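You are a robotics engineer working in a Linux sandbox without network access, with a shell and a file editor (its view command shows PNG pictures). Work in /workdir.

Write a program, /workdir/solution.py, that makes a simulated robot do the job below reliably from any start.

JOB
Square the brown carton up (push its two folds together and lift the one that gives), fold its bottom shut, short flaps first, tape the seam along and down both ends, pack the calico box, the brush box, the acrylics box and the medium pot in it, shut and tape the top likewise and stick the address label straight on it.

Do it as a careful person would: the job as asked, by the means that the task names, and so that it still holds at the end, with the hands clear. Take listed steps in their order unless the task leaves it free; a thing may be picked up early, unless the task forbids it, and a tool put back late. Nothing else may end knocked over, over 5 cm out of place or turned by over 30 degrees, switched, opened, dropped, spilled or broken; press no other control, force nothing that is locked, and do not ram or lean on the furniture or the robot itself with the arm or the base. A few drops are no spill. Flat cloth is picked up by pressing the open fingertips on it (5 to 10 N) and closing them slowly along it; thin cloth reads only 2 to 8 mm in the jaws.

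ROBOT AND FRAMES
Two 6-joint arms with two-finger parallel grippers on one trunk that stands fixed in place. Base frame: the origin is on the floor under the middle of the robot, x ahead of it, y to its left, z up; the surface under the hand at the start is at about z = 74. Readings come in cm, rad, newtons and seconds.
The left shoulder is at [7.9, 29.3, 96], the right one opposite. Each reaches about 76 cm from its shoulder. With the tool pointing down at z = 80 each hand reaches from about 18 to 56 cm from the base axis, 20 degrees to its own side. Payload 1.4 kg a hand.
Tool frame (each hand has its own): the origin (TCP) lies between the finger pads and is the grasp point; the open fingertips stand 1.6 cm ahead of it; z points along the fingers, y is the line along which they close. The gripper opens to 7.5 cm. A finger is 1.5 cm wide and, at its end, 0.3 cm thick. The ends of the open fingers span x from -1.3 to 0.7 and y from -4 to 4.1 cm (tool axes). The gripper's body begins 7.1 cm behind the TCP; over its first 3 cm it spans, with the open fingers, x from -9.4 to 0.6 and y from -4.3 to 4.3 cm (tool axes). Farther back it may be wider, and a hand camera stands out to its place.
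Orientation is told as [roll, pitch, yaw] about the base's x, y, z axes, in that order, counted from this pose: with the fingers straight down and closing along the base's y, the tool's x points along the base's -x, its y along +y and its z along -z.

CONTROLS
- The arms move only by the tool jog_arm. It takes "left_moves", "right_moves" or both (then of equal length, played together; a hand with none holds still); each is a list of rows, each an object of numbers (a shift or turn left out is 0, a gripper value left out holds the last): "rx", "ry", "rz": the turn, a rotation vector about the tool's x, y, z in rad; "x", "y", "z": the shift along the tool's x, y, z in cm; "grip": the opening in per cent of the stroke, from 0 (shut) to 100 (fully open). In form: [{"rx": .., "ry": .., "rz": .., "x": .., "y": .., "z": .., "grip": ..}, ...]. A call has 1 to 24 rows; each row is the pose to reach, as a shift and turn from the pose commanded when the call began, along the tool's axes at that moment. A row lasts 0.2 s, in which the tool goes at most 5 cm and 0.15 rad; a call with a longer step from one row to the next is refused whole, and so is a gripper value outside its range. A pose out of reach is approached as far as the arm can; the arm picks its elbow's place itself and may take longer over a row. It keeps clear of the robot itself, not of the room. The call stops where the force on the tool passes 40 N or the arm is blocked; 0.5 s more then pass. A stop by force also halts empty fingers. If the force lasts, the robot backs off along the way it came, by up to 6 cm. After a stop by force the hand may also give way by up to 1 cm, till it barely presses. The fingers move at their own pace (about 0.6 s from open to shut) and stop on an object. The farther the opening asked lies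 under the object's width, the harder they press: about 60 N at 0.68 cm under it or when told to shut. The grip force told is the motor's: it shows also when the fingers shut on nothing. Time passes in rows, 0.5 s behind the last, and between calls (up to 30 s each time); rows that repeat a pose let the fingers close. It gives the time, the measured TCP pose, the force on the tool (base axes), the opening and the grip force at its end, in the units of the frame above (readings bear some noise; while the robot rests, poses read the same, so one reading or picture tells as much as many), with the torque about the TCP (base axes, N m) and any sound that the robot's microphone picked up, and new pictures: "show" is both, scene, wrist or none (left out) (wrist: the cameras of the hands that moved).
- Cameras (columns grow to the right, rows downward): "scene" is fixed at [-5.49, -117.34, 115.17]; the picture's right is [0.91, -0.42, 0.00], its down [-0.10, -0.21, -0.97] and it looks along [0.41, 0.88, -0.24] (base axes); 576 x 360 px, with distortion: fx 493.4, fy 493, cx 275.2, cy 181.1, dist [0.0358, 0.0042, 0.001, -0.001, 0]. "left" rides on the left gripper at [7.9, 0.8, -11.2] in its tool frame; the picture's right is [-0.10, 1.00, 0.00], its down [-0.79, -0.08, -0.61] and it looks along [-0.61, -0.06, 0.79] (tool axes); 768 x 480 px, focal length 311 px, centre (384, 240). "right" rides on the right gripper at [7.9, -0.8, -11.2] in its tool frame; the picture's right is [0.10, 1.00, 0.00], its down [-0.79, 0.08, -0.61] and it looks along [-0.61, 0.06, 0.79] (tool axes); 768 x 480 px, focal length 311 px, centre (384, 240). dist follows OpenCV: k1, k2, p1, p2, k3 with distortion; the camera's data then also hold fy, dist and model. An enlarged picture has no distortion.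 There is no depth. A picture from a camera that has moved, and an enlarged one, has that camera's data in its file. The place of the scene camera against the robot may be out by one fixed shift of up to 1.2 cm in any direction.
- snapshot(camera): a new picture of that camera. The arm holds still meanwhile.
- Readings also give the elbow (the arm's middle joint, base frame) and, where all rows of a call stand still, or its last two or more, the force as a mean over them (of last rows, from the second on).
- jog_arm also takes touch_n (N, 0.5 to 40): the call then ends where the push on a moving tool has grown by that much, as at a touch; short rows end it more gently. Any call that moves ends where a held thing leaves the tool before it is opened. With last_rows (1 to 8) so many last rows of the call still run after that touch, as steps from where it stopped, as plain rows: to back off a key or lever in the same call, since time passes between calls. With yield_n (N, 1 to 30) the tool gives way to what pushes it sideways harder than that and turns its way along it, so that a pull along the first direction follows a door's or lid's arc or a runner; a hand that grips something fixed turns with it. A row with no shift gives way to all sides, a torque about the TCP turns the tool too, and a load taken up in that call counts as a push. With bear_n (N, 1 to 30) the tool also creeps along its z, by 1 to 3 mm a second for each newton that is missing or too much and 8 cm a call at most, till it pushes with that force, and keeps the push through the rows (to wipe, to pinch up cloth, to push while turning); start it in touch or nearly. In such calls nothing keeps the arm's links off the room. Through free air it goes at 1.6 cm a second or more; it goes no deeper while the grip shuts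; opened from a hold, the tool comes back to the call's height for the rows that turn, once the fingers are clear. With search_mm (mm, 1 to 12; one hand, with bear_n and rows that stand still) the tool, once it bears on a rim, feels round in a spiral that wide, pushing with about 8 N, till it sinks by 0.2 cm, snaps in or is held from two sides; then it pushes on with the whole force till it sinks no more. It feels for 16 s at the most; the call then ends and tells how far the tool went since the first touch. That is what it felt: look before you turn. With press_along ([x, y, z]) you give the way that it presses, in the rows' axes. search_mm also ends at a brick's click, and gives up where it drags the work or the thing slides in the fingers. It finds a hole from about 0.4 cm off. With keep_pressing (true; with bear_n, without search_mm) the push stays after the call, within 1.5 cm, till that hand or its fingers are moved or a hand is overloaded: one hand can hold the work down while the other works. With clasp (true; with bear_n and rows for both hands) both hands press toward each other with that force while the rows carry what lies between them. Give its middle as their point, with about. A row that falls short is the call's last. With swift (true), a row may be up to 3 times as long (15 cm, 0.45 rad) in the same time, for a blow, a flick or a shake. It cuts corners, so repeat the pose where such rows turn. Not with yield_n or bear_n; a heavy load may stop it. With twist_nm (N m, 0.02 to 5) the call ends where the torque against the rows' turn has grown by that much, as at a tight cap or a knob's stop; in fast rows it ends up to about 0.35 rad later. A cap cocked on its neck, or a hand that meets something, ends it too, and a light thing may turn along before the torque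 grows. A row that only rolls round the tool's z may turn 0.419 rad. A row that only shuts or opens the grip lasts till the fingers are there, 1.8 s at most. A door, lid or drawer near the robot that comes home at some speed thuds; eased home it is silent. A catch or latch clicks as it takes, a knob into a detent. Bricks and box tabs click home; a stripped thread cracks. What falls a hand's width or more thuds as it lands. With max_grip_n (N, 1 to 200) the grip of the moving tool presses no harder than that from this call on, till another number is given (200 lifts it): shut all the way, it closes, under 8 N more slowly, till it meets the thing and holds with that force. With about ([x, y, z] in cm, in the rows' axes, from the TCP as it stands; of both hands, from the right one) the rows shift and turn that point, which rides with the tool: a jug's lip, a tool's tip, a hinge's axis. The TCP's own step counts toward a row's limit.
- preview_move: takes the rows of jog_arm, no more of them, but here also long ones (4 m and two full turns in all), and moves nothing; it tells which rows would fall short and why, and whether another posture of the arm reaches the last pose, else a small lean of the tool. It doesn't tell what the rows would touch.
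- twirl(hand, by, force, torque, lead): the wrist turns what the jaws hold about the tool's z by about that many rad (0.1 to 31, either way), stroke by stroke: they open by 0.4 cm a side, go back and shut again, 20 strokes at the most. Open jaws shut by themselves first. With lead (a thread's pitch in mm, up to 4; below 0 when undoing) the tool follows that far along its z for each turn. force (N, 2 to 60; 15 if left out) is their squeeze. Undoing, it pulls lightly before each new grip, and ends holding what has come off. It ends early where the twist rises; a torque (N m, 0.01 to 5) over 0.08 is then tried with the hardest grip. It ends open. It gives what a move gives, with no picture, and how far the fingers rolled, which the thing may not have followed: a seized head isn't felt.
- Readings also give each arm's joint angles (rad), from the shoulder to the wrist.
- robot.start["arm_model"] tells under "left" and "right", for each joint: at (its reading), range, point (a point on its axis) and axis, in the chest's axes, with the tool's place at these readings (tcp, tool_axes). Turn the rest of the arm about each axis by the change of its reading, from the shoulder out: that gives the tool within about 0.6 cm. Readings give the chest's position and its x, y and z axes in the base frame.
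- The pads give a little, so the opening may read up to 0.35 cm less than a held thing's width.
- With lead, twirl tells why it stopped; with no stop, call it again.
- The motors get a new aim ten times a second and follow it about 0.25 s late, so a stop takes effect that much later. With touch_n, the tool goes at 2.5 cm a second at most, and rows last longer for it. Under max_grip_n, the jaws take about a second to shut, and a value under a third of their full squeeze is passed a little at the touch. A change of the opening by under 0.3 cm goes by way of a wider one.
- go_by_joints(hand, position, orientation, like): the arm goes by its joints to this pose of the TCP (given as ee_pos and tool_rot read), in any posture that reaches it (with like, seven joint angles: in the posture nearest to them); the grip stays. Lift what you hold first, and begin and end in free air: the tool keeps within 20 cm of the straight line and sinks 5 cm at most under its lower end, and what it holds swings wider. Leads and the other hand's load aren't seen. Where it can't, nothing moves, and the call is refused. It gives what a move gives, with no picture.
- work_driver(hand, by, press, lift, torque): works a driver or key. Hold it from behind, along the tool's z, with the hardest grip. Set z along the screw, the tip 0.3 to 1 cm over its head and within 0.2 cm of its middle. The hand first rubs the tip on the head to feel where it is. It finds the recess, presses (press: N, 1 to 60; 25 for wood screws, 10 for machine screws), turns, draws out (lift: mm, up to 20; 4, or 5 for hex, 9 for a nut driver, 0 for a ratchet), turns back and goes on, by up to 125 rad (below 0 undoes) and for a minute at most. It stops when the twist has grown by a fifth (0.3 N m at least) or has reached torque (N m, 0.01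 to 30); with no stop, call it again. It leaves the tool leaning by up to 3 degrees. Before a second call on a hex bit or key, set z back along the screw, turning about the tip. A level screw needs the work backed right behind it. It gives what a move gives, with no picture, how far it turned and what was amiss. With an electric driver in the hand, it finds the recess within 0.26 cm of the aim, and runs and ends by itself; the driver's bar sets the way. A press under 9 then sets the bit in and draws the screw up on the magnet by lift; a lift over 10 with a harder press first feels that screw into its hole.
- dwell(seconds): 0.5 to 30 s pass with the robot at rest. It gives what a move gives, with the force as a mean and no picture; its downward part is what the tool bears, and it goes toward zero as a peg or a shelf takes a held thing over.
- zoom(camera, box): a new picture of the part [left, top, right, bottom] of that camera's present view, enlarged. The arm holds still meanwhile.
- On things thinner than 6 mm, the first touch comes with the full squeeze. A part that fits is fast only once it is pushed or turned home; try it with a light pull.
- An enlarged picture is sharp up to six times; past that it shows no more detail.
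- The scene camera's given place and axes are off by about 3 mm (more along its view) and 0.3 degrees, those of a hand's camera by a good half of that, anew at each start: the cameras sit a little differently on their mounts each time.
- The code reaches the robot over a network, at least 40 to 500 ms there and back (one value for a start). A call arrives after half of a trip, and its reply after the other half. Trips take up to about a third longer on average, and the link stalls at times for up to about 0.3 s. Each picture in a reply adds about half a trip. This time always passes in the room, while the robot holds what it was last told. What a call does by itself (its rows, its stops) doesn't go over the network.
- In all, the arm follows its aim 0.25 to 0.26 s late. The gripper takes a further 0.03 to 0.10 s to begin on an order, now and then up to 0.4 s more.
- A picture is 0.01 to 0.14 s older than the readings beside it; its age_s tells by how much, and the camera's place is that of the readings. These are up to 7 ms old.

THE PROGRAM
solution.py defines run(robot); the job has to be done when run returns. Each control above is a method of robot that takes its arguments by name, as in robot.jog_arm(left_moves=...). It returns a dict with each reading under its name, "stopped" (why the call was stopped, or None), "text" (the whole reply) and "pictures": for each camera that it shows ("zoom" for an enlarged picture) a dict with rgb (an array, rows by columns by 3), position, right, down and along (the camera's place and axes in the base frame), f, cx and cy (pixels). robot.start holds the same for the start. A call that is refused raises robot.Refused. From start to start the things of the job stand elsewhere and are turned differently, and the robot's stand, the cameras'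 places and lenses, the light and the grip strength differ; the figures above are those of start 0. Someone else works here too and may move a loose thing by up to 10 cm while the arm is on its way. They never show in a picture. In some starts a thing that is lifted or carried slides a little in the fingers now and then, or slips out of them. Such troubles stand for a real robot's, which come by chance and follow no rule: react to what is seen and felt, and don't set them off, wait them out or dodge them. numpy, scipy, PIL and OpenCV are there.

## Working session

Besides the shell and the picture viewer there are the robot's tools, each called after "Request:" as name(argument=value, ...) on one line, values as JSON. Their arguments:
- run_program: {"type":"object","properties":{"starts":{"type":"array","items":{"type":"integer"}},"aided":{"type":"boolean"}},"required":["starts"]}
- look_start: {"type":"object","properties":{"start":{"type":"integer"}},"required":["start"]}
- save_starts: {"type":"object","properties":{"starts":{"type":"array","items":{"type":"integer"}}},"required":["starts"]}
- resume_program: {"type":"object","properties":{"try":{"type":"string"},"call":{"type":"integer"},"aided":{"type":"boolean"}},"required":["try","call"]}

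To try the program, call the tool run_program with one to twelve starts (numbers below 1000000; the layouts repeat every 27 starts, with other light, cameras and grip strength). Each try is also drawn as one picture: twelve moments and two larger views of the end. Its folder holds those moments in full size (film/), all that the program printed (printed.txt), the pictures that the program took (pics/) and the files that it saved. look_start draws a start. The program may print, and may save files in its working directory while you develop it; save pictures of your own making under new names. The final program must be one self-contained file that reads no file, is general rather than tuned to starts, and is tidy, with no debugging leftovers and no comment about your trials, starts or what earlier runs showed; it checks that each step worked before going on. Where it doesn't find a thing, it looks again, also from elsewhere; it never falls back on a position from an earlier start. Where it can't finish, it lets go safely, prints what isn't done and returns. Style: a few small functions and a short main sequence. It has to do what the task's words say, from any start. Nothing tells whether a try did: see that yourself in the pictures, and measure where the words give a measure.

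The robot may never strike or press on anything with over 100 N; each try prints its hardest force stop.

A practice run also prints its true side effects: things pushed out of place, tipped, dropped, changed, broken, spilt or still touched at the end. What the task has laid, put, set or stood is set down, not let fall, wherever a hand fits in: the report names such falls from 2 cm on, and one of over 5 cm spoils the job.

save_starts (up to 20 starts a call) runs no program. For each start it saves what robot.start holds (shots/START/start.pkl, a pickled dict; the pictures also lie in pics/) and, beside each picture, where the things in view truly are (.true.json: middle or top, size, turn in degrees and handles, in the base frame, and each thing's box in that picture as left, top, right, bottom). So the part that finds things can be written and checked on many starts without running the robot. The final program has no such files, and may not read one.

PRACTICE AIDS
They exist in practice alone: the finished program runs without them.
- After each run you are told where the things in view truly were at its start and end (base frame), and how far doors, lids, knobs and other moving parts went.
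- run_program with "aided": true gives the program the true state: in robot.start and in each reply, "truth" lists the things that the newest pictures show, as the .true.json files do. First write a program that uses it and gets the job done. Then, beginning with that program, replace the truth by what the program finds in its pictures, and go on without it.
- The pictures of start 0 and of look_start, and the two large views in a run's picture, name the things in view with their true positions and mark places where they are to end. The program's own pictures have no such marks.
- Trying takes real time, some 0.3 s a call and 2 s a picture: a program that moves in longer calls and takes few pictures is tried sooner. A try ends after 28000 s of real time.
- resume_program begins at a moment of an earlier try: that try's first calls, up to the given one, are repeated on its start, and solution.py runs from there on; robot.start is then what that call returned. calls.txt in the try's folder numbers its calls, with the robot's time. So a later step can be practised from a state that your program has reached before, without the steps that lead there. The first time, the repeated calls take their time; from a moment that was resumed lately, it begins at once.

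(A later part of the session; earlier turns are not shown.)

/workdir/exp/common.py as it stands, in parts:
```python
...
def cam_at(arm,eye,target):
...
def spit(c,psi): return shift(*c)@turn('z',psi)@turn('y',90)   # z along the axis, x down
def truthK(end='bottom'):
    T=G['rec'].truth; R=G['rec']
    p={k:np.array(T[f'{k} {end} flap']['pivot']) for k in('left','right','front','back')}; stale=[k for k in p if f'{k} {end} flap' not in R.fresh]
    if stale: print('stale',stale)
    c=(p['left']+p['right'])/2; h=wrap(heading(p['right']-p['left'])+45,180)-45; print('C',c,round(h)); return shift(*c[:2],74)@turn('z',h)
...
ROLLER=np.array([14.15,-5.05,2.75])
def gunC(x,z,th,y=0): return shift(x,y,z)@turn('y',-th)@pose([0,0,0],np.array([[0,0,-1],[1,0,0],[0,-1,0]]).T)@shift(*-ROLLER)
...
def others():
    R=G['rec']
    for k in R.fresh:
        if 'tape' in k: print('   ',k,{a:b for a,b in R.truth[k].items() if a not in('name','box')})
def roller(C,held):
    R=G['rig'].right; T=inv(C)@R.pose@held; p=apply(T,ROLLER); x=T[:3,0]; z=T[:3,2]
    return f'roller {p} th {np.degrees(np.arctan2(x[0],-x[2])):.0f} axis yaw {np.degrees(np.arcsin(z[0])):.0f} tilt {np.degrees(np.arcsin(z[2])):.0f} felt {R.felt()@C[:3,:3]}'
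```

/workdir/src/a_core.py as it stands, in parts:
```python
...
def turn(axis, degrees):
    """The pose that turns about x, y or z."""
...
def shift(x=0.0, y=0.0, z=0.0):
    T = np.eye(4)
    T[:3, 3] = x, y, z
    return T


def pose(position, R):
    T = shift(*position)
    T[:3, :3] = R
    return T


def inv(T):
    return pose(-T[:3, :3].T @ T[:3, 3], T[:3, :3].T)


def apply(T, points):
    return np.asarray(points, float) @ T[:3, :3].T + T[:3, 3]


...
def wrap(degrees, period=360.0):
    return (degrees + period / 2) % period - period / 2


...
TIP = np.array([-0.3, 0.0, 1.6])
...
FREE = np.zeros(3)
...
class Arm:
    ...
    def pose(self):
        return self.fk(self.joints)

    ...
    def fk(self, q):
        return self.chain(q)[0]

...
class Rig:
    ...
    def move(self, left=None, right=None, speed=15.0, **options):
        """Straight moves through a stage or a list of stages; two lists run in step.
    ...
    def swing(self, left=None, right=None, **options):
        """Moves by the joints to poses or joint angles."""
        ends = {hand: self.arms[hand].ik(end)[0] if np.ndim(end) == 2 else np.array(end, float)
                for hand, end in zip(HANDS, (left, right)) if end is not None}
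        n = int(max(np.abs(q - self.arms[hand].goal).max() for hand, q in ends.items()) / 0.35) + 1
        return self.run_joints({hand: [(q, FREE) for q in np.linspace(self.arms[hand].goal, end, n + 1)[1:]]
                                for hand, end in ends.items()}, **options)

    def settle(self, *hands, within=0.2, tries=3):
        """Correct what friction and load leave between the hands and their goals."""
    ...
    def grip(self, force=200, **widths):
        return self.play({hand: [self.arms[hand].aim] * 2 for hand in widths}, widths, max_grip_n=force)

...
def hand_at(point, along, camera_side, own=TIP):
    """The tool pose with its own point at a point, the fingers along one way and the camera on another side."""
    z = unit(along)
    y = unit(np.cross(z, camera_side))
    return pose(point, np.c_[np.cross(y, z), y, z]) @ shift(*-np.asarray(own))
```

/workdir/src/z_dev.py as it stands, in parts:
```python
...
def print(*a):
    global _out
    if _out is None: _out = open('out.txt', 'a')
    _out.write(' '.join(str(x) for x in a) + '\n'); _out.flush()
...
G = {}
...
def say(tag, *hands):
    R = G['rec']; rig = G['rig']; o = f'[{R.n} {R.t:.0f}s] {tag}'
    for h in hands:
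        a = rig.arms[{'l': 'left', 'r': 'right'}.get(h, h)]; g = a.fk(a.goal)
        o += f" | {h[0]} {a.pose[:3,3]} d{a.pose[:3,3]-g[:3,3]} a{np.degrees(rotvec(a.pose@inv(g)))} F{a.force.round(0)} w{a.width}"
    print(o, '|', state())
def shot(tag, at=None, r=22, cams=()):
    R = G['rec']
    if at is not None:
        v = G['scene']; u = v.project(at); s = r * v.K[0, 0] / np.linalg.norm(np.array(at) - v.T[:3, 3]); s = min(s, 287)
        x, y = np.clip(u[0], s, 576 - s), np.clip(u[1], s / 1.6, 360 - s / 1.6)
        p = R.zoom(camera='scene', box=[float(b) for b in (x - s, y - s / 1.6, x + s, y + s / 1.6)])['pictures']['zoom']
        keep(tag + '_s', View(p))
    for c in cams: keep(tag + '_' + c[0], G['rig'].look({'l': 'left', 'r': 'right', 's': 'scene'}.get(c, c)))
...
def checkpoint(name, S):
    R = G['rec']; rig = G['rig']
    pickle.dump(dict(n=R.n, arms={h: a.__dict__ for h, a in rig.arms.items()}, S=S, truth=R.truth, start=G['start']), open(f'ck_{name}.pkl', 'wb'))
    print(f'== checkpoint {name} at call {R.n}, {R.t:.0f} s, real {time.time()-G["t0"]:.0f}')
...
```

```bash
cd /workdir && ./show 3 512 '*_s'
```

```text
05:17:08
## runs/052_start22
   [132] !! heard: rip, rip
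132 (12.6, -0.8, 5, -5, 0) roller [12.7  0.  16.8] th 6 axis yaw 1 tilt -0 felt [-4.9 -0.   0.4]
134 (12.3, 0.3, 8, -3, 0) roller [11.5  0.6 18.4] th 8 axis yaw 2 tilt -1 felt [-1.8 -0.4 -1.2]
135 (11.8, 1, 10, -2.5, -2) roller [11.   0.3 18.6] th 10 axis yaw 2 tilt -0 felt [-1.3  0.2 -3.1]
137 (11, 1.5, 12, -2.5, -3) roller [ 8.4  0.1 18.7] th 9 axis yaw 3 tilt -0 felt [-0.9 -0.4 -2.9]
   [138] !! heard: rip
138 (10, 1.2, 15, -2, -5) roller [ 7.5  0.  18.5] th 12 axis yaw 3 tilt -0 felt [-0.3  0.7 -6.1]
   [140] !! heard: rip
140 (8.5, 1.2, 15, -2, -7) roller [ 6.6  0.1 18.5] th 13 axis yaw 1 tilt -0 felt [-0.8  0.4 -7.7]
[141 252s] top | l [ 42.2 -19.2  92.4] d[-0.1  0.1  0.1] a[-0.2 -0.2  0.1] F[ 1. -2. 12.] w1.02 | C[37.4, -23.6, 86.4] y-41 t90 W 92? 88 92 B l90? r90 f90 b90 T l-0? r-0 f2 b1?
== checkpoint top at call 141, 252 s, real 18
[142 255s] lifted | l [ 42.  -19.   92.6] d[-0.3  0.3 -0.7] a[1.8 2.1 0.2] F[-2.  1. -1.] w1.02 | C[37.4, -23.6, 86.4] y-41 t90 W 92? 88 92 B l90? r90 f90 b90 T l-0? r-0 f2 b1?
roller [ 6.6  0.1 18.6] th 13 axis yaw 1 tilt -0 felt [-0.7  0.7 -8.1]
[144 257s] side | l [ 46.6 -14.2  92.5] d[0.1 0.3 0.2] a[-0.3 -1.3  0.3] F[ 1. -0. 12.] w1.02 | C[37.5, -23.6, 86.4] y-41 t90 W 92? 88 92 B l90? r90 f90 b90 T l-0? r-0 f2 b1?
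== checkpoint side at call 144, 257 s, real 25
   [145] !! heard: rip, rip
145 (4, 1.2, 22, -2, -7) roller [ 2.4  0.2 18.7] th 20 axis yaw 2 tilt -1 felt [-0.4  0.8 -8.3]
   [147] !! heard: rip, rip
147 (0, 1.2, 30, -1.5, -5) roller [-1.3  0.3 18.6] th 29 axis yaw 2 tilt -1 felt [ 0.1  0.6 -5.5]
148 (-4, 1.2, 36, -1, -3.5) roller [-4.7  0.3 18.7] th 35 axis yaw 2 tilt -1 felt [-1.2 -1.6 -1.5]
150 (-8, 1.2, 42, -0.7, -2) roller [-8.5  0.8 18.7] th 42 axis yaw 1 tilt -1 felt [-2.3 -3.   0.4]
[151 270s] end | l [ 46.6 -14.2  92.4] d[0.2 0.4 0.1] a[-0.3 -1.2  0.3] F[ 1. -1. 12.] w1.02 | C[37.4, -23.6, 86.4] y-41 t90 W 92? 88 92 B l90? r90 f90 b90 T l-0? r-0 f2 b1?
== checkpoint end at call 151, 270 s, real 42
end 151 calls 270 s real 42 cpu 1
```

View /workdir/tmp/a.png

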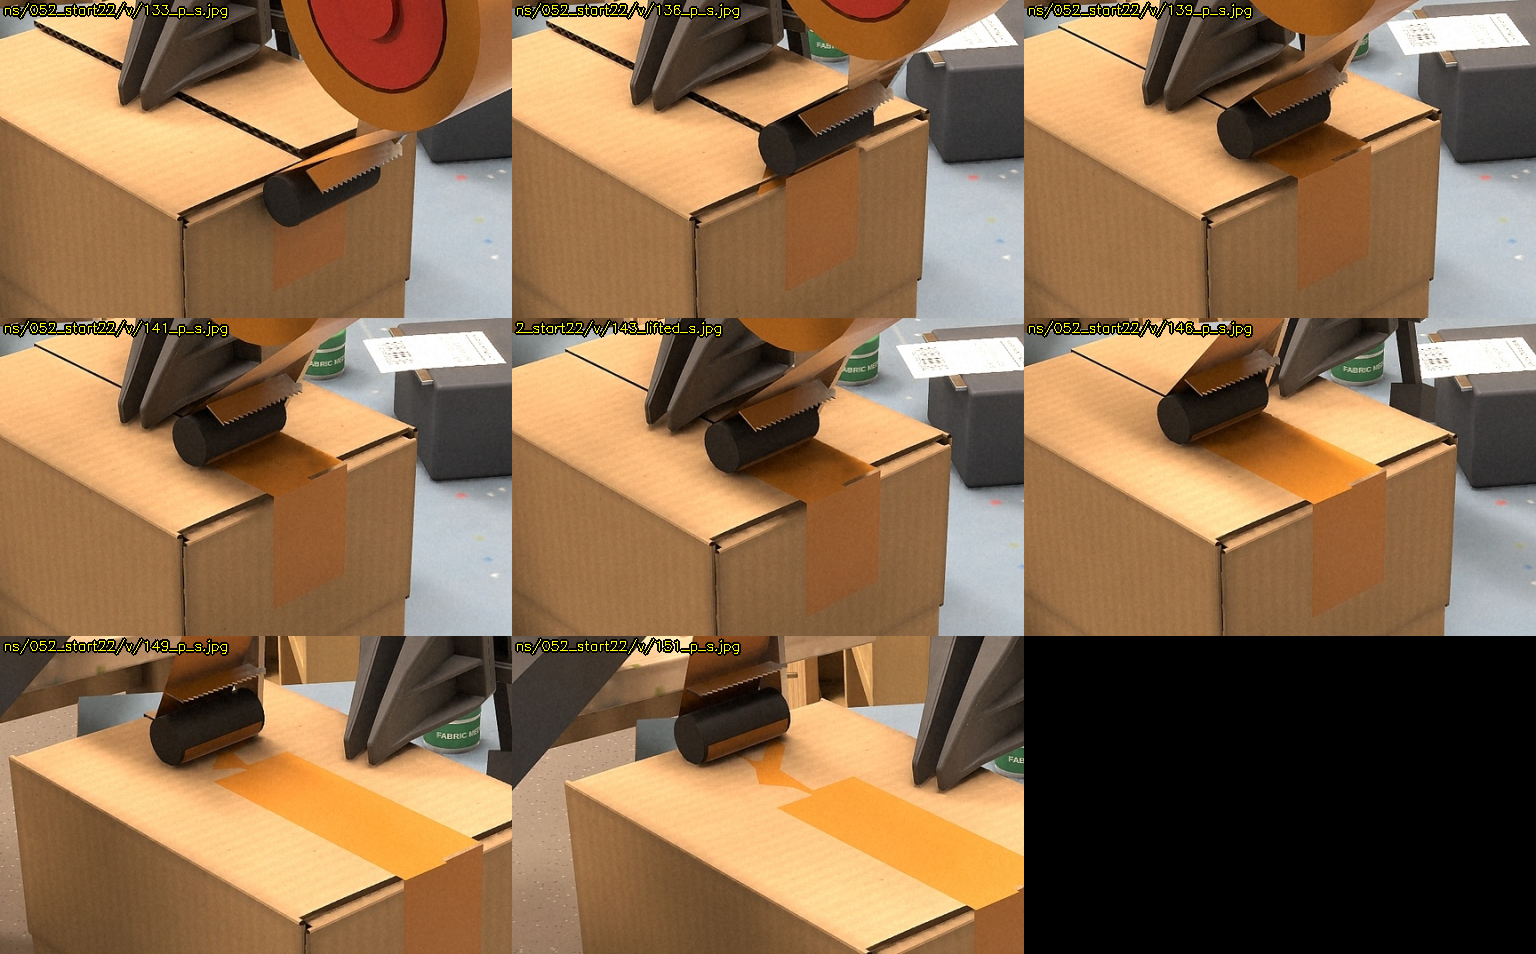

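```bash
cd /workdir && cat > exp/e36.py <<'E'
def experiment(rig,S):
    C=S['C']; L,R=rig.left,rig.right; at=[48,-23,91]; held=G['held']=S['held']; Z=17.55
    G['carton']=(C@shift(z=12.3),(90,90))
    g=lambda x,z,th,fx,fz: (C@gunC(x,Z+z,th)@inv(held),C[:3,:3]@[fx,0,fz])
    def go(*ks,pic=False,speed=3,**k):
        rig.move(right=[g(*a) for a in ks],speed=speed,**k); print(G['rec'].n,ks[-1],roller(C,held))
        if pic: shot('p',apply(C,[min(ks[-1][0]+4,9),0,17]),14)
    go((-8,1.2,42,0,-7),(-9,1.2,45,0,-7),pic=True); checkpoint('pre',S)
    go((-11,1.2,50,0,-7)); go((-12.3,.5,52,0,-4),pic=True); go((-12.55,-1.2,54,2,0)); go((-12.55,-1.2,54,6,0)); go((-12.55,-5,54,6,0),pic=True); say('down','l'); checkpoint('down',S)
    for th in (46,38,30,22): go((-12.55,-5,th,4,0),pic=th==22)
    say('cut','l')
    go((-13,-5,22,0,0),(-18,-5,22,0,0),pic=True); say('away','l'); go((-18,5,22,0,0),pic=True,speed=6); say('up','l')
E
./mk exp/e36.py runs/052_start22/ck_end.pkl | grep -v '^stale\|^C \|roller \['
```

```text
05:17:21
   [152] !! lE 0.6 finA-wlft
   [154] !! lE 0.6 finA-wlft / rK 1.8 j5-trunk
   [155] !! lE 0.6 finA-wlft / rK -0.3 j5-trunk
   [157] !! lE 0.6 finA-wlft / rK -1.2 j5-trunk
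   [158] !! lE 0.6 finA-wlft / rK -1.1 j5-trunk
   [159] !! lE 0.6 finA-wlft / rK -1.1 j5-trunk / rE 0.6 gplate-unear
   [161] !! lE 0.6 finA-wlft / rE -0.1 gplate-wnear / rK 0.3 j5-trunk
   [162] !! lE 0.6 finA-wlft / rE 0.1 gplate-wnear
   [163] !! lE 0.6 finA-wlft / rE -0.2 gplate-wnear
   [164] !! lE 0.6 finA-wlft / rE -0.1 gplate-wnear
   [166] !! lE 0.6 finA-wlft
   [168] !! lE 0.6 finA-wlft
end 169 calls 0 s real 1 cpu 2
```

Request:
resume_program(try="052_start22", call=151, aided=true)

```text
start 22: the program ran to its end; ended at 296 s after 18 calls; force stops 0; side effects: kit carton back bottom is still touched; kit gun is still touched; picture: runs/053_start22/film.png
truly, at the start (base frame, cm): brown carton middle [47.9, -12.0, 74.2], turned -74.0 degrees; calico box middle [40.2, 4.0, 75.8], turned 16.0 degrees; brown carton inside top [43.8, -13.2, 81.8], turned -74.0 degrees; brush box middle [38.2, 10.7, 75.0], turned 16.0 degrees; acrylics box middle [27.9, 18.3, 75.7], turned -150.0 degrees; medium pot middle [46.8, 27.6, 75.9], turned 43.0 degrees; address label middle [56.1, 14.8, 81.5], turned -74.0 degrees; brown carton left bottom flap middle [39.0, -10.9, 74.8], turned to 0.0 degrees (shut 90.0, open 0.0); brown carton front bottom flap middle [39.6, -14.4, 74.2], turned to 0.0 degrees (shut 90.0, open 0.0); brown carton left wall middle [46.9, -8.7, 74.8], turned to 2.0 degrees (shut 90.0, open 0.0); brown carton back bottom flap middle [43.7, -28.8, 75.1], turned to 0.0 degrees (shut 90.0, open 0.0); label feeder middle [59.8, 15.8, 77.7], turned -74.0 degrees; brown carton left top flap middle [54.8, -6.4, 74.8], turned to 0.0 degrees (shut 90.0, open 0.0); brown carton right bottom flap middle [45.1, -32.1, 74.4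], turned to -0.0 degrees (shut 90.0, open 0.0); brown carton back wall middle [52.0, -26.4, 75.1], turned to 178.0 degrees (shut 90.0, open 0.0); brown carton front top flap middle [56.2, -9.7, 74.2], turned to 0.0 degrees (shut 90.0, open 0.0)
truly, at the end (base frame, cm): brown carton middle [37.5, -23.5, 86.4], turned -41.0 degrees; brown carton inside top [42.5, -17.7, 90.6], turned -41.0 degrees; medium pot middle [46.8, 27.6, 75.9], turned 43.0 degrees; address label middle [56.1, 14.8, 81.5], turned -74.0 degrees; brown carton back bottom flap middle [44.7, -14.5, 91.2], turned to 90.3 degrees (shut 90.0, open 0.0); brown carton back wall middle [47.2, -11.6, 86.4], turned to 88.5 degrees (shut 90.0, open 0.0); red tape gun middle [27.6, -5.7, 110.7], turned -41.0 degrees; brown carton right bottom flap middle [47.8, -22.5, 90.8], turned to 90.0 degrees (shut 90.0, open 0.0); brown carton front bottom flap middle [40.0, -20.6, 91.2], turned to 90.3 degrees (shut 90.0, open 0.0); brown carton right wall middle [50.8, -24.9, 86.4], turned to 91.5 degrees (shut 90.0, open 0.0); brown carton right top flap middle [50.8, -24.9, 78.1], turned to -0.0 degrees (shut 90.0, open 0.0); brown carton front top flap middle [37.5, -23.5, 77.8], turned to 1.5 degrees (shut 90.0, open 0.0); label feeder middle [59.8, 15.8, 77.7], turned -74.0 degrees; carton leaflet middle [82.1, -12.1, 87.3], turned -74.0 degrees
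truly, parts that move: brown carton left bottom flap turns from 90 (shut) to 0 (open) degrees: 0 at the start, 0 to 0 on the way, 0 at the end; brown carton front bottom flap turns from 90 (shut) to 0 (open) degrees: 0 at the start, 0 to 90.3 on the way, 90.3 at the end; brown carton left wall turns from 90 (shut) to 0 (open) degrees: 2 at the start, 2 to 2 on the way, 2 at the end; brown carton back bottom flap turns from 90 (shut) to 0 (open) degrees: 0 at the start, 0 to 90.3 on the way, 90.3 at the end; brown carton left top flap turns from 90 (shut) to 0 (open) degrees: 0 at the start, 0 to 0 on the way, 0 at the end; brown carton right bottom flap turns from 90 (shut) to 0 (open) degrees: -0 at the start, -0 to 90 on the way, 90 at the end; brown carton back wall turns from 90 (shut) to 0 (open) degrees: 178 at the start, 88.5 to 178 on the way, 88.5 at the end; brown carton front top flap turns from 90 (shut) to 0 (open) degrees: 0 at the start, 0 to 2.1 on the way, 1.5 at the end
```

```bash
cd /workdir && ./show 3 512 '*_s'
```

```text
05:19:22
## runs/053_start22
   [152] !! heard: snap, rip
152 (-9, 1.2, 45, 0, -7) roller [-8.9  0.8 18.8] th 46 axis yaw 1 tilt -0 felt [-2.9 -4.  -3.3]
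== checkpoint pre at call 153, 273 s, real 4
   [154] !! heard: rip
154 (-11, 1.2, 50, 0, -7) roller [-9.9 -0.1 18.9] th 53 axis yaw 0 tilt 1 felt [-2.7 -2.9 -4.5]
155 (-12.3, 0.5, 52, 0, -4) roller [-10.6  -0.2  18.8] th 56 axis yaw 0 tilt 1 felt [-4.2 -4.2 -2. ]
157 (-12.55, -1.2, 54, 2, 0) roller [-9.7 -1.  18.4] th 61 axis yaw -2 tilt 2 felt [-2.  -2.4 -1.5]
   [158] !! heard: snap
158 (-12.55, -1.2, 54, 6, 0) roller [-7.  -3.4 18.6] th 66 axis yaw -5 tilt 4 felt [-1.2 -2.1 -0.4]
159 (-12.55, -5, 54, 6, 0) roller [-5.  -4.2 18.8] th 73 axis yaw -7 tilt 5 felt [-0.3 -2.  -6.1]
[160 282s] down | l [ 46.6 -14.2  92.4] d[0.2 0.4 0.1] a[-0.4 -1.2  0.3] F[ 0. -2. 12.] w1.02 | C[37.4, -23.6, 86.4] y-41 t90 W 92? 88 92 B l90? r90 f90 b90 T l-0? r-0 f2 b1?
== checkpoint down at call 160, 282 s, real 16
161 (-12.55, -5, 46, 4, 0) roller [-5.  -3.2 18.7] th 61 axis yaw -7 tilt 0 felt [-1.2 -0.8 -8.4]
162 (-12.55, -5, 38, 4, 0) roller [-4.7 -1.9 18.8] th 52 axis yaw -7 tilt -2 felt [-1.9 -0.6 -8.5]
   [163] !! heard: rip
163 (-12.55, -5, 30, 4, 0) roller [-5.6  0.6 18.8] th 41 axis yaw -5 tilt -6 felt [-2.7 -1.8 -5.4]
164 (-12.55, -5, 22, 4, 0) roller [-5.9  2.2 18.9] th 33 axis yaw -4 tilt -9 felt [-1.4 -0.7 -4.9]
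[165 290s] cut | l [ 46.6 -14.2  92.4] d[0.1 0.4 0.1] a[-0.4 -1.2  0.2] F[ 1. -0. 13.] w1.02 | C[37.5, -23.5, 86.4] y-41 t90 W 92? 88 92 B l90? r90 f90 b90 T l-0? r-0 f2 b1?
   [166] !! heard: snap
166 (-18, -5, 22, 0, 0) roller [-17.8  -0.3  12.2] th 23 axis yaw 1 tilt 1 felt [-1.4 -3.1  4.2]
[167 293s] away | l [ 46.6 -14.2  92.4] d[0.1 0.4 0.1] a[-0.4 -1.2  0.2] F[ 0. -1. 13.] w1.02 | C[37.5, -23.5, 86.4] y-41 t90 W 92? 88 92 B l90? r90 f90 b90 T l-0? r-0 f2 b1?
168 (-18, 5, 22, 0, 0) roller [-18.   -0.3  21.8] th 22 axis yaw 1 tilt 1 felt [-1.1 -2.8  3.5]
[169 296s] up | l [ 46.6 -14.2  92.4] d[0.1 0.4 0.1] a[-0.4 -1.2  0.2] F[-0. -0. 13.] w1.02 | C[37.5, -23.5, 86.4] y-41 t90 W 92? 88 92 B l90? r90 f90 b90 T l-0? r-0 f2 b1?
end 169 calls 296 s real 36 cpu 1
```

View /workdir/tmp/a.png

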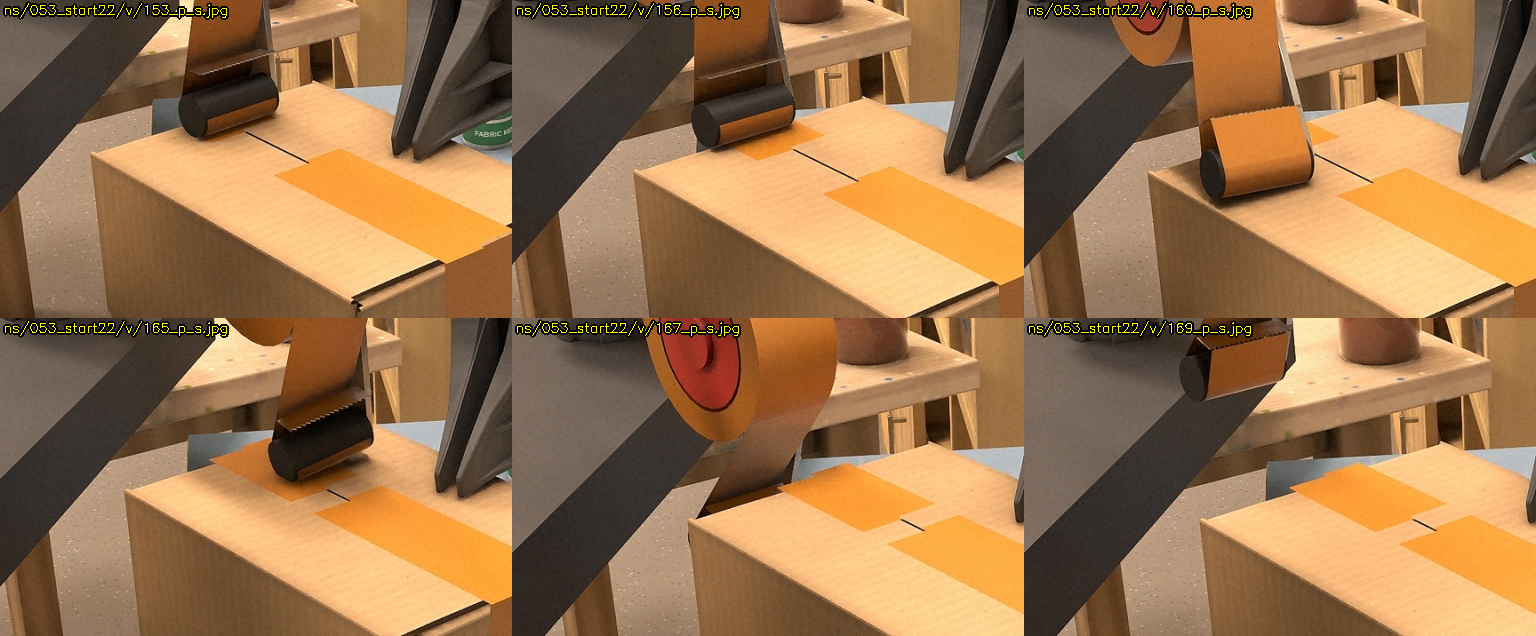

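```bash
cd /workdir && cat > exp/e37.py <<'E'
def experiment(rig,S):
    C=S['C']; L,R=rig.left,rig.right; at=[48,-23,91]; held=G['held']=S['held']; Z=17.55
    g=lambda x,z,th,fx,fz: (C@gunC(x,Z+z,th)@inv(held),C[:3,:3]@[fx,0,fz])
    where=lambda: apply(inv(C)@R.pose@held,ROLLER)
    def go(*ks,pic=False,speed=3,**k):
        rig.move(right=[g(*a) for a in ks],speed=speed,**k); print(G['rec'].n,ks[-1],roller(C,held))
        if pic: shot('p',apply(C,[min(ks[-1][0]+6,9),0,17]),16)
    go((6,1.2,18,-.5,-7),(-8,1.2,42,-.5,-7),speed=5); top=where()[2]; checkpoint('pre',S)
    for x in np.arange(-10,-15,-.7):
        go((round(x,1),1.2,47,-.5,-6),hold=0)
        if where()[2]<top-.7: break
    go((-12.6,-1,50,0,0)); go((-12.6,-1,50,6,0)); go((-12.6,-5,50,6,0),pic=True); say('down','l'); checkpoint('down',S)
    go((-12.6,-5,50,2,0),(-13,-5,30,2,0))
    for x in(-14,-15,-16,-17,-18,-19): go((x,-5,30,0,0))
    go((-19,8,22,0,0),speed=10); say('up','l'); P=L.fk(L.goal); rig.move([(P,FREE),shift(z=3)@P,shift(z=8)@P@shift(z=-8)],speed=8); shot('done',[44,-18,88],22); say('off'); checkpoint('taped',S)
    rig.swing(right=shift(z=13)@S['Gn']@inv(held)); rig.swing(cam_at(L,apply(C,[-28,5,26]),apply(C,[-11,0,14])),hold=3); shot('near',cams='l')
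E
./mk exp/e37.py runs/052_start22/ck_side.pkl | grep -v '^stale\|^C \|roller \['
```

```text
05:19:50
   [145] !! LR 1.8 tipB-gplate
   [149] !! rK 2.4 j5-trunk
   [150] !! rK 1.8 j5-trunk
   [151] !! rK 1.0 j5-trunk
   [152] !! rK 0.4 j5-trunk
   [153] !! rK -0.4 j5-trunk
   [154] !! rK -1.1 j5-trunk
   [155] !! rK -0.5 j5-trunk
   [156] !! rK 0.3 j5-trunk
   [157] !! rK 0.5 j5-trunk
   [159] !! rK 0.3 j5-trunk
   [165] !! rK 2.1 j5-trunk
Traceback (most recent call last):
  File "/workdir/solution.py", line 563, in run
    experiment(rig, S)
    ~~~~~~~~~~^^^^^^^^
  File "/workdir/solution.py", line 618, in experiment
    go((-19,8,22,0,0),speed=10); say('up','l'); P=L.fk(L.goal); rig.move([(P,FREE),shift(z=3)@P,shift(z=8)@P@shift(z=-8)],speed=8); shot('done',[44,-18,88],22); say('off'); checkpoint('taped',S)
                                                                ~~~~~~~~^^^^^^^^^^^^^^^^^^^^^^^^^^^^^^^^^^^^^^^^^^^^^^^^^^^^^^^^^^
  File "/workdir/solution.py", line 269, in move
    raise Unfinished(f'the {hand} hand cannot reach {B[:3, 3].round()}')
sol.Unfinished: the left hand cannot reach [ 50.  -7. 101.]

end 166 calls 0 s real 1 cpu 2
```

```bash
cd /workdir && sed -i 's/shift(z=8)@P@shift(z=-8)/shift(-3,14,6)@P/' exp/e37.py && ./mk exp/e37.py runs/052_start22/ck_side.pkl | grep -v '^stale\|^C \|roller \[\|j5-trunk$'
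```

```text
05:19:58
   [145] !! LR 1.8 tipB-gplate
Traceback (most recent call last):
  File "/workdir/solution.py", line 563, in run
    experiment(rig, S)
    ~~~~~~~~~~^^^^^^^^
  File "/workdir/solution.py", line 618, in experiment
    go((-19,8,22,0,0),speed=10); say('up','l'); P=L.fk(L.goal); rig.move([(P,FREE),shift(z=3)@P,shift(-3,14,6)@P],speed=8); shot('done',[44,-18,88],22); say('off'); checkpoint('taped',S)
                                                                ~~~~~~~~^^^^^^^^^^^^^^^^^^^^^^^^^^^^^^^^^^^^^^^^^^^^^^^^^^
  File "/workdir/solution.py", line 269, in move
    raise Unfinished(f'the {hand} hand cannot reach {B[:3, 3].round()}')
sol.Unfinished: the left hand cannot reach [43. -1. 98.]

end 166 calls 0 s real 1 cpu 1
```

Request:
resume_program(try="052_start22", call=144, aided=true)

```text
start 22: the program ran to its end; ended at 287 s after 17 calls; force stops 0; side effects: kit carton back bottom is still touched; kit gun is still touched; picture: runs/054_start22/film.png
truly, at the start (base frame, cm): brown carton middle [47.9, -12.0, 74.2], turned -74.0 degrees; calico box middle [40.2, 4.0, 75.8], turned 16.0 degrees; brown carton inside top [43.8, -13.2, 81.8], turned -74.0 degrees; brush box middle [38.2, 10.7, 75.0], turned 16.0 degrees; acrylics box middle [27.9, 18.3, 75.7], turned -150.0 degrees; medium pot middle [46.8, 27.6, 75.9], turned 43.0 degrees; address label middle [56.1, 14.8, 81.5], turned -74.0 degrees; brown carton left bottom flap middle [39.0, -10.9, 74.8], turned to 0.0 degrees (shut 90.0, open 0.0); brown carton front bottom flap middle [39.6, -14.4, 74.2], turned to 0.0 degrees (shut 90.0, open 0.0); brown carton left wall middle [46.9, -8.7, 74.8], turned to 2.0 degrees (shut 90.0, open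 0.0); brown carton back bottom flap middle [43.7, -28.8, 75.1], turned to 0.0 degrees (shut 90.0, open 0.0); label feeder middle [59.8, 15.8, 77.7], turned -74.0 degrees; brown carton left top flap middle [54.8, -6.4, 74.8], turned to 0.0 degrees (shut 90.0, open 0.0); brown carton right bottom flap middle [45.1, -32.1, 74.4], turned to -0.0 degrees (shut 90.0, open 0.0); brown carton back wall middle [52.0, -26.4, 75.1], turned to 178.0 degrees (shut 90.0, open 0.0); brown carton front top flap middle [56.2, -9.7, 74.2], turned to 0.0 degrees (shut 90.0, open 0.0)
truly, at the end (base frame, cm): brown carton middle [38.1, -24.0, 86.4], turned -39.0 degrees; brown carton inside top [42.9, -18.0, 90.6], turned -39.0 degrees; medium pot middle [46.8, 27.6, 75.9], turned 43.0 degrees; address label middle [56.1, 14.8, 81.5], turned -74.0 degrees; brown carton back bottom flap middle [45.0, -14.7, 91.2], turned to 90.3 degrees (shut 90.0, open 0.0); brown carton back wall middle [47.4, -11.7, 86.4], turned to 88.5 degrees (shut 90.0, open 0.0); red tape gun middle [26.8, -4.7, 113.9], turned -40.0 degrees; brown carton right bottom flap middle [48.5, -22.5, 90.8], turned to 90.0 degrees (shut 90.0, open 0.0); brown carton front bottom flap middle [40.5, -21.0, 91.2], turned to 90.2 degrees (shut 90.0, open 0.0); brown carton right wall middle [51.5, -24.8, 86.4], turned to 91.5 degrees (shut 90.0, open 0.0); brown carton left wall middle [34.1, -10.8, 86.4], turned to 91.5 degrees (shut 90.0, open 0.0); brown carton right top flap middle [51.5, -24.9, 78.1], turned to -0.0 degrees (shut 90.0, open 0.0); brown carton front top flap middle [38.1, -23.9, 77.8], turned to 0.5 degrees (shut 90.0, open 0.0); carton leaflet middle [82.1, -12.1, 87.3], turned -74.0 degrees; label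 feeder middle [59.8, 15.8, 77.7], turned -74.0 degrees
truly, parts that move: brown carton left bottom flap turns from 90 (shut) to 0 (open) degrees: 0 at the start, 0 to 0 on the way, 0 at the end; brown carton front bottom flap turns from 90 (shut) to 0 (open) degrees: 0 at the start, 0 to 90.3 on the way, 90.2 at the end; brown carton left wall turns from 90 (shut) to 0 (open) degrees: 2 at the start, 2 to 91.5 on the way, 91.5 at the end; brown carton back bottom flap turns from 90 (shut) to 0 (open) degrees: 0 at the start, 0 to 90.3 on the way, 90.3 at the end; brown carton left top flap turns from 90 (shut) to 0 (open) degrees: 0 at the start, 0 to 0 on the way, 0 at the end; brown carton right bottom flap turns from 90 (shut) to 0 (open) degrees: -0 at the start, -0 to 90 on the way, 90 at the end; brown carton back wall turns from 90 (shut) to 0 (open) degrees: 178 at the start, 88.5 to 178 on the way, 88.5 at the end; brown carton front top flap turns from 90 (shut) to 0 (open) degrees: 0 at the start, 0 to 2.1 on the way, 0.5 at the end
```

```bash
cd /workdir && ./show 3 512
```

```text
05:21:29
## runs/054_start22
   [145] !! heard: rip, rip, rip, rip
   [146] !! heard: rip
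146 (-8, 1.2, 42, -0.5, -7) roller [-7.9  0.6 18.8] th 43 axis yaw 0 tilt -0 felt [-2.8 -3.1 -3.9]
== checkpoint pre at call 146, 264 s, real 8
   [147] !! heard: rip
147 (np.float64(-10.0), 1.2, 47, -0.5, -6) roller [-9.4  0.2 18.8] th 49 axis yaw 1 tilt 1 felt [-3.3 -3.4 -2.7]
148 (np.float64(-10.7), 1.2, 47, -0.5, -6) roller [-10.2   0.4  18.8] th 48 axis yaw 0 tilt -0 felt [-4.7 -5.1 -2.5]
149 (np.float64(-11.4), 1.2, 47, -0.5, -6) roller [-12.5   0.3  17. ] th 45 axis yaw 1 tilt 1 felt [-1.8 -2.6 -1.3]
150 (-12.6, -1, 50, 0, 0) roller [-12.8   0.4  16.1] th 50 axis yaw 2 tilt 1 felt [-2.8 -3.9  3.1]
   [151] !! heard: rip
151 (-12.6, -1, 50, 6, 0) roller [-12.3  -0.2  16. ] th 52 axis yaw 2 tilt 2 felt [ 3.9 -2.2  2.3]
   [152] !! heard: rip
152 (-12.6, -5, 50, 6, 0) roller [-12.4   0.3  12.5] th 52 axis yaw 2 tilt 1 felt [ 4.3 -2.3  1. ]
[153 274s] down | l [ 47.  -14.3  92.4] d[0.5 0.3 0.1] a[-0.6 -2.5  0.7] F[ 1. -1. 12.] w0.99 | C[38.1, -24.0, 86.4] y-39 t90 W 92 88 92 B l90? r90 f90 b90 T l-0? r-0 f1 b1?
== checkpoint down at call 153, 274 s, real 20
   [154] !! heard: snap
154 (-13, -5, 30, 2, 0) roller [-12.6  -0.2  12.5] th 31 axis yaw 1 tilt -0 felt [-0.3 -2.8  2.2]
155 (-14, -5, 30, 0, 0) roller [-13.9  -0.6  11.5] th 30 axis yaw 0 tilt 2 felt [-2.6 -4.1  5.4]
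156 (-15, -5, 30, 0, 0) roller [-14.6  -0.6  11.6] th 31 axis yaw 1 tilt 2 felt [-3.1 -5.   6.2]
157 (-16, -5, 30, 0, 0) roller [-15.7  -0.5  11.7] th 31 axis yaw 1 tilt 1 felt [-3.1 -5.3  6.4]
158 (-17, -5, 30, 0, 0) roller [-16.5  -0.5  11.7] th 31 axis yaw 1 tilt 2 felt [-2.5 -4.   4.5]
159 (-18, -5, 30, 0, 0) roller [-17.7  -0.4  11.8] th 31 axis yaw 1 tilt 1 felt [-2.7 -4.8  5.7]
160 (-19, -5, 30, 0, 0) roller [-18.6  -0.4  11.8] th 31 axis yaw 1 tilt 1 felt [-2.5 -4.5  5. ]
161 (-19, 8, 22, 0, 0) roller [-18.9  -0.1  25.1] th 22 axis yaw 1 tilt 1 felt [-0.9 -2.2  2.3]
[161 287s] up | l [ 46.9 -14.3  92.4] d[0.5 0.3 0.1] a[-0.5 -2.2  0.7] F[ 1.  0. 14.] w1.02 | C[38.1, -24.0, 86.4] y-39 t90 W 92 88 92 B l90? r90 f90 b90 T l-0? r-0 f0 b1?
Traceback (most recent call last):
  File "solution.py", line 563, in run
    experiment(rig, S)
    ~~~~~~~~~~^^^^^^^^
  File "solution.py", line 618, in experiment
    go((-19,8,22,0,0),speed=10); say('up','l'); P=L.fk(L.goal); rig.move([(P,FREE),shift(z=3)@P,shift(-3,14,6)@P],speed=8); shot('done',[44,-18,88],22); say('off'); checkpoint('taped',S)
                                                                ~~~~~~~~^^^^^^^^^^^^^^^^^^^^^^^^^^^^^^^^^^^^^^^^^^^^^^^^^^
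  File "solution.py", line 269, in move
    raise Unfinished(f'the {hand} hand cannot reach {B[:3, 3].round()}')
<run_path>.Unfinished: the left hand cannot reach [43. -1. 98.]

end 161 calls 287 s real 35 cpu 1
```

View /workdir/tmp/a.png

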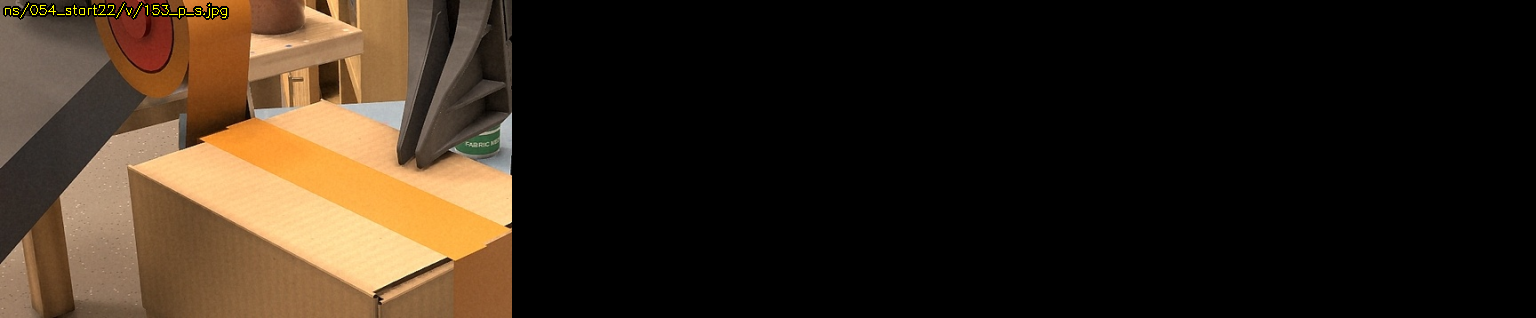

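```bash
cd /workdir && cat exp/e15.py; echo; cat exp/e12.py; echo; cat exp/e10.py; echo; cat exp/e9.py
```

```text
def experiment(rig,S):
    F=S['F']; L,R=rig.left,rig.right; at=[46,-14,88]
    c0,p0,c1,p1=np.array([48.65,-11.45,81.85]),-75,np.array([45.5,-16,86.3]),-45
    def K(c,psi,r): G['carton']=(shift(*c)@turn('z',psi)@turn('x',45+r),)
    def left(c,psi,r,d=0): return spit(c,psi)@shift(z=-11.35-d)@turn('z',r)@turn('y',30)@shift(*-TIP)
    def right(c,psi,d=0): return shift(*c)@turn('z',psi)@hand_at([11.35+d,0,0],[-0.42,0.75,-0.5],[0,-0.5,-0.75],TIP+[0,4.05,0])
    K(c0,p0,45)
    L.push=np.zeros(3)
    rig.move([shift(-4,0,6)@L.pose,shift(-6,16,10)@L.pose,shift(z=6)@left(c0,p0,45,4)],[shift(0,-3,2)@R.pose,right(c0,p0,4),right(c0,p0,3)]); say('around')
    rig.move(left(c0,p0,45,1.5),right(c0,p0,1.5),grips=dict(left=7.5,right=7.5),hold=3); say('pre','l','r')
    rig.move(left(c0,p0,45,0),right(c0,p0,0),speed=3)
    def go(c,psi,r,n=1,f=6,**k):
        A=turn('z',psi)[:3,0]; L.push,R.push=f*A,-f*A; K(c,psi,r)
        c_,p_,r_=S.get('last',(c,psi,r)); S['last']=c,psi,r; s=np.linspace(0,1,n+1)[1:]; G['carton']=None if n>1 else G['carton']
        return rig.move([left(c_+(c-c_)*t,p_+(psi-p_)*t,r_+(r-r_)*t) for t in s],[right(c_+(c-c_)*t,p_+(psi-p_)*t) for t in s],speed=8,**k)
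    go(c0,p0,45,f=3); go(c0,p0,45); shot('clasp',at,30); say('clasp','l','r')
    up=lambda c:np.r_[c[:2],90.5]
    go(up(c0),p0,45); shot('up',at,30); say('up','l','r')
    go(up(c1),p1,-45,n=9); shot('turned',at,30); say('turned','l','r')
    go(c1,p1,-45); shot('down',at,30); say('down','l','r')
    go(c1,p1,-45,f=0)
    while rig.move(left(c1,p1,-45,3),right(c1,p1,3),speed=5): pass
    rig.move(shift(z=14)@left(c1,p1,0,8),shift(z=6)@right(c1,p1,4)); shot('off',at,30,cams='ls'); say('off','l','r'); print(truthK())
    checkpoint('stand',S)

def experiment(rig,S):
    F=S['F']; at=apply(F,[0,-5,8]); X,Y,Z=F[:3,:3].T
    al=[0.5,0.7,-0.5]; cs=[-1,0,0]
    R=lambda y,z,x=-4: F@hand_at([x,y,z],al,cs)
    def arc(a,r):
        a=np.radians(a); return R(-11.3-r*np.cos(a)-0.6*np.sin(a),0.35+r*np.sin(a)-0.6*np.cos(a))
    T=rig.right.pose@shift(z=-8)
    while rig.move(right=T,speed=10,hold=4): pass
    shot('rel',cams='r'); say('released','l','r')
    rig.left.push=0*Z
    L=lambda x,y,z: F@hand_at([x,y,z],[0.9,-0.6,-0.8],[0,1,0])
    rig.move(left=[L(-12,1,3),L(-9.3,-1,3),L(-9.3,-1,1.2)],speed=8); rig.left.push=-12*Z; rig.move(left=L(-9.3,-1,1.)); shot('pin',cams='r'); say('pin','l')
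    checkpoint('rel',S)
    rig.move(right=R(-26,18),grips=dict(right=0))
    for top in(125,145):
        a0=180-TR('back wall')['now']
        rig.move(right=[arc(a0-25,12)])
        rig.move(right=[arc(a,12) for a in range(int(a0)-20,top+1,5)],speed=8); shot(f'{top}',cams='r'); say(f'{top}','l','r')
        checkpoint(f'{top}',S)
        rig.move(right=[arc(a,12) for a in range(top,40,-5)],speed=10,hold=4); shot(f'r{top}',cams='r'); say(f'back','l','r')
        checkpoint(f'r{top}',S)
    rig.robot.dwell(seconds=10); shot('end',at,28); say('')

def experiment(rig,S):
    F=S['F']; at=apply(F,[0,-5,8]); X,Y,Z=F[:3,:3].T
    al=[0.4,0.66,-0.64]; cs=[-1,0,0]; T=F@hand_at([0,0,0],al,cs); own=TIP+[0,-np.sign(T[2,1])*1.3,0]
    R=lambda y,z: F@hand_at([-9.5,y,z],al,cs,own)
    rig.move(left=F@hand_at([-11.6,2,1.1],[0.42,-0.45,-1],[0,1,0]),speed=8); say('lean','l'); print(tipF(rig.left,F))
    rig.move(right=R(-27.8,3),grips=dict(right=2.3),hold=3)
    rig.move(right=R(-27.8,0),speed=5,hold=2); say('low','l','r'); print(tipF(rig.right,F,own))
    zr=tipF(rig.right,F,own)[2]
    rig.move(right=R(-25.0,zr),speed=3); say('push','l','r'); shot('push',cams='r'); print(tipF(rig.right,F,own))
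    def arc(a,r):
        a=np.radians(a); return R(-10.9-r*np.cos(a)-0.2*np.sin(a),0.35+r*np.sin(a)-0.0*np.cos(a))
    rig.move(right=[arc(a,r) for a,r in((8,14),(15,13.8))],speed=3); say('15','l','r'); shot('15',cams='lr')
    rig.move(right=[arc(a,r) for a,r in((20,13.7),(25,13.6))],speed=3); say('25','l','r'); shot('25',cams='lr')
    checkpoint('25',S)
    if TR('back wall')['now']>170: return
    cur=25
    for top in(60,90,110):
        rig.move(right=[arc(a,13) for a in range(cur,top+1,5)],speed=8); say(f'{top}','l','r'); shot(f'{top}',cams='l'); say('')
        rig.move(right=[arc(a,13) for a in range(top,20,-5)],speed=8,hold=4); say(f'back','l','r')
    shot('end',at,28); say('')

def experiment(rig,S):
    F=flat_frame(); S['F']=F; at=apply(F,[0,-5,8]); X,Y,Z=F[:3,:3].T
    L=lambda x,z: F@hand_at([x,2,z],[0.05,-0.45,-1],[0,1,0])
    al=[0.4,0.72,-0.57]; cs=[-1,0,0]; T=F@hand_at([0,0,0],al,cs); own=TIP+[0,-np.sign(T[2,1])*3.9,0]
    R=lambda y,z: F@hand_at([-2,y,z],al,cs,own)
    rig.swing(L(-13.5,6),R(-29,7),grips=dict(left=0,right=7.5),hold=3); say('above','l','r')
    rig.move(L(-13.5,0),R(-27.5,0),speed=5,hold=2); say('low','l','r'); print(tipF(rig.left,F),tipF(rig.right,F,own))
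    zl=tipF(rig.left,F)[2]; zr=tipF(rig.right,F,own)[2]
    rig.move([L(-13.5,zl+0.7),L(-11.6,zl+0.7)],speed=3); say('shave','l'); print(tipF(rig.left,F))
    rig.move(L(-11.6,zl+0.3),speed=2); rig.left.push=-12*Z
    rig.move(L(-11.6,zl+0.3)); say('pin','l'); print(tipF(rig.left,F)); shot('pin',cams='l')
    checkpoint('pin',S)
    rig.move(right=R(-25.3,zr),speed=3); say('push','l','r'); shot('push',cams='r'); print(tipF(rig.right,F,own))
    def arc(a,r):
        a=np.radians(a); return R(-11-r*np.cos(a)-0.2*np.sin(a),0.35+r*np.sin(a)-0.3*np.cos(a))
    rig.move(right=[arc(a,r) for a,r in((8,14),(15,13.8),(25,13.6))],speed=3); say('25','l','r'); shot('25',at,28,cams='lr')
    checkpoint('25',S)
    if TR('back wall')['now']>170: return
    cur=25
    for top in(60,90,110):
        rig.move(right=[arc(a,13) for a in range(cur,top+1,5)],speed=8); say(f'{top}','l','r'); shot(f'{top}',at,28); say('')
        rig.move(right=[arc(a,13) for a in range(top,20,-5)],speed=8,hold=4); say(f'back','l','r')
    shot('end',at,28); say('')
```

```bash
cd /workdir && cat > exp/e38.py <<'E'
def clasp(c,psi,r,d=0,f=0):
    A=turn('z',psi)[:3,0]
    return (spit(c,psi)@shift(z=-11.35-d)@turn('z',r)@turn('y',30)@shift(*-TIP),f*A),(shift(*c)@turn('z',psi)@hand_at([11.35+d,0,0],[-0.42,0.75,-0.5],[0,-0.5,-0.75],TIP+[0,4.05,0]),-f*A)
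def both(rig,*ks,**o): return rig.move(*map(list,zip(*[clasp(*k) for k in ks])),**o)
def quarter(rig,c0,p0,c1,p1):
    at=[45,-15,86]; c0,c1=np.array(c0),np.array(c1); up=lambda c:np.r_[c[:2],90.5]
    both(rig,(c0,p0,45,2),grips=dict(left=7.5,right=7.5),hold=2); rig.settle('left','right'); say('pre','l','r')
    both(rig,(c0,p0,45,0),(c0,p0,45,0,6),speed=3); say('clasp','l','r')
    both(rig,*[(up(c0+(c1-c0)*t),p0+(p1-p0)*t,45-90*t,0,6) for t in np.linspace(0,1,10)],speed=8); shot('turned',at,28); say('turned','l','r')
    both(rig,(c1,p1,-45,0,6),speed=6); say('down','l','r')
    both(rig,(c1,p1,-45,0,0),(c1,p1,-45,3),speed=5); shot('off',at,28); say('off')
def centre():
    T=G['rec'].truth; return (np.array(T['brown carton']['centre'])+T['back wall']['centre'])/2, wrap(T['brown carton']['yaw']+45,180)-45
def experiment(rig,S):
    C=S['C']; L,R=rig.left,rig.right; held=G['held']=S['held']; Z=17.55
    g=lambda x,z,th,fx,fz: (C@gunC(x,Z+z,th)@inv(held),C[:3,:3]@[fx,0,fz])
    rig.move(right=[g(-12.6,-5,50,2,0),g(-13,-5,30,2,0),g(-15,-5,30,0,0)],speed=4)
    P=L.fk(L.goal); rig.move([(P,FREE),shift(z=5)@P],[g(-16,-3,30,0,0),g(-16,6,30,0,0)],speed=10)
    rig.swing([0.3,0.3,1.3,1.0,1.3,0]); rig.move(right=g(20,6,20,0,0))
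    T=S['Gn']@inv(held); rig.swing(right=shift(z=13)@T); rig.move(right=shift(z=2)@T,hold=2); rig.settle('right'); say('over','r')
    rig.move(right=T,speed=3); R.weight=0; R.bias*=0; rig.move(right=T); say('laid','r'); rig.grip(right=6); G['held']=None; R.tip=TIP
    rig.move(right=shift(z=12)@T); shot('gun',cams='r'); others()
    rig.swing(cam_at(L,apply(C,[-26,8,26]),apply(C,[-11,0,14])),hold=3); shot('near',cams='l'); say('near'); checkpoint('taped',S)
    c,p=centre(); print(c,p); G['carton']=(shift(*c)@turn('z',p),(90,90))
    a,b=clasp(c,p,45,5); rig.swing(shift(z=6)@a[0],shift(z=6)@b[0]); G['carton']=None
    quarter(rig,c,p,[45,-16,81.85],-45); c,p=centre() if not G.get('dry') else ([45,-16,81.85],-45); print(c,p); checkpoint('lying',S)
    quarter(rig,c,p,[45,-16,79.15],-45); print(centre())
    a,b=clasp([45,-16,79.15],-45,-45,5); rig.move(shift(z=18)@a[0],shift(z=18)@b[0]); shot('end',cams='lr'); S['C']=truthK('top'); checkpoint('upright',S)
E
./mk exp/e38.py runs/054_start22/ck_down.pkl | grep -v '^stale\|^C \|roller \[\|j5-trunk$'
```

```text
05:22:32
[161 0s] over | r [ 58.8
   [162] !! rT -0.1 gplate-table
   [163] !! rT -0.3 gplate-table
[163 0s] laid | r [ 58.8
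   [164] !! rT -0.3 gplate-table
room 1.1088827511610728
   [169] !! limit right [-0.34, 1.23, 0.36, 1.53, 0.68, -0.58]
   [170] !! limit right [-0.32, 1.24, 0.33, 1.53, 0.64, -0.79] / lK 2.5 j4-trunk
[171 0s] pre | l [31.  -
   [172] !! lK 2.4 motor-beam
[172 0s] clasp | l [ 32.
   [176] !! lE 0.5 finA-calico box
[177 0s] off | C[38.1, -
   [178] !! lK 1.9 j4-beam
[178 0s] pre | l [34.1 -
   [179] !! lK 2.1 j4-beam
[179 0s] clasp | l [35.7
   [183] !! lE -0.3 finA-calico box
[183 0s] down | l [36.  
   [184] !! lE -1.2 finA-calico box / rT 1.0 cam-table
[185 0s] off | C[38.1, -
(array([ 42.8, -17.9,  86.4]), -39.0)
Traceback (most recent call last):
  File "/workdir/solution.py", line 563, in run
    experiment(rig, S)
    ~~~~~~~~~~^^^^^^^^
  File "/workdir/solution.py", line 631, in experiment
    a,b=clasp([45,-16,79.15],-45,-45,5); rig.move(shift(z=18)@a[0],shift(z=18)@b[0]); shot('end',cams='lr'); S['C']=truthK('top'); checkpoint('upright',S)
                                         ~~~~~~~~^^^^^^^^^^^^^^^^^^^^^^^^^^^^^^^^^^^
  File "/workdir/solution.py", line 269, in move
    raise Unfinished(f'the {hand} hand cannot reach {B[:3, 3].round()}')
sol.Unfinished: the right hand cannot reach [ 60. -31.  97.]

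end 185 calls 0 s real 2 cpu 3
```

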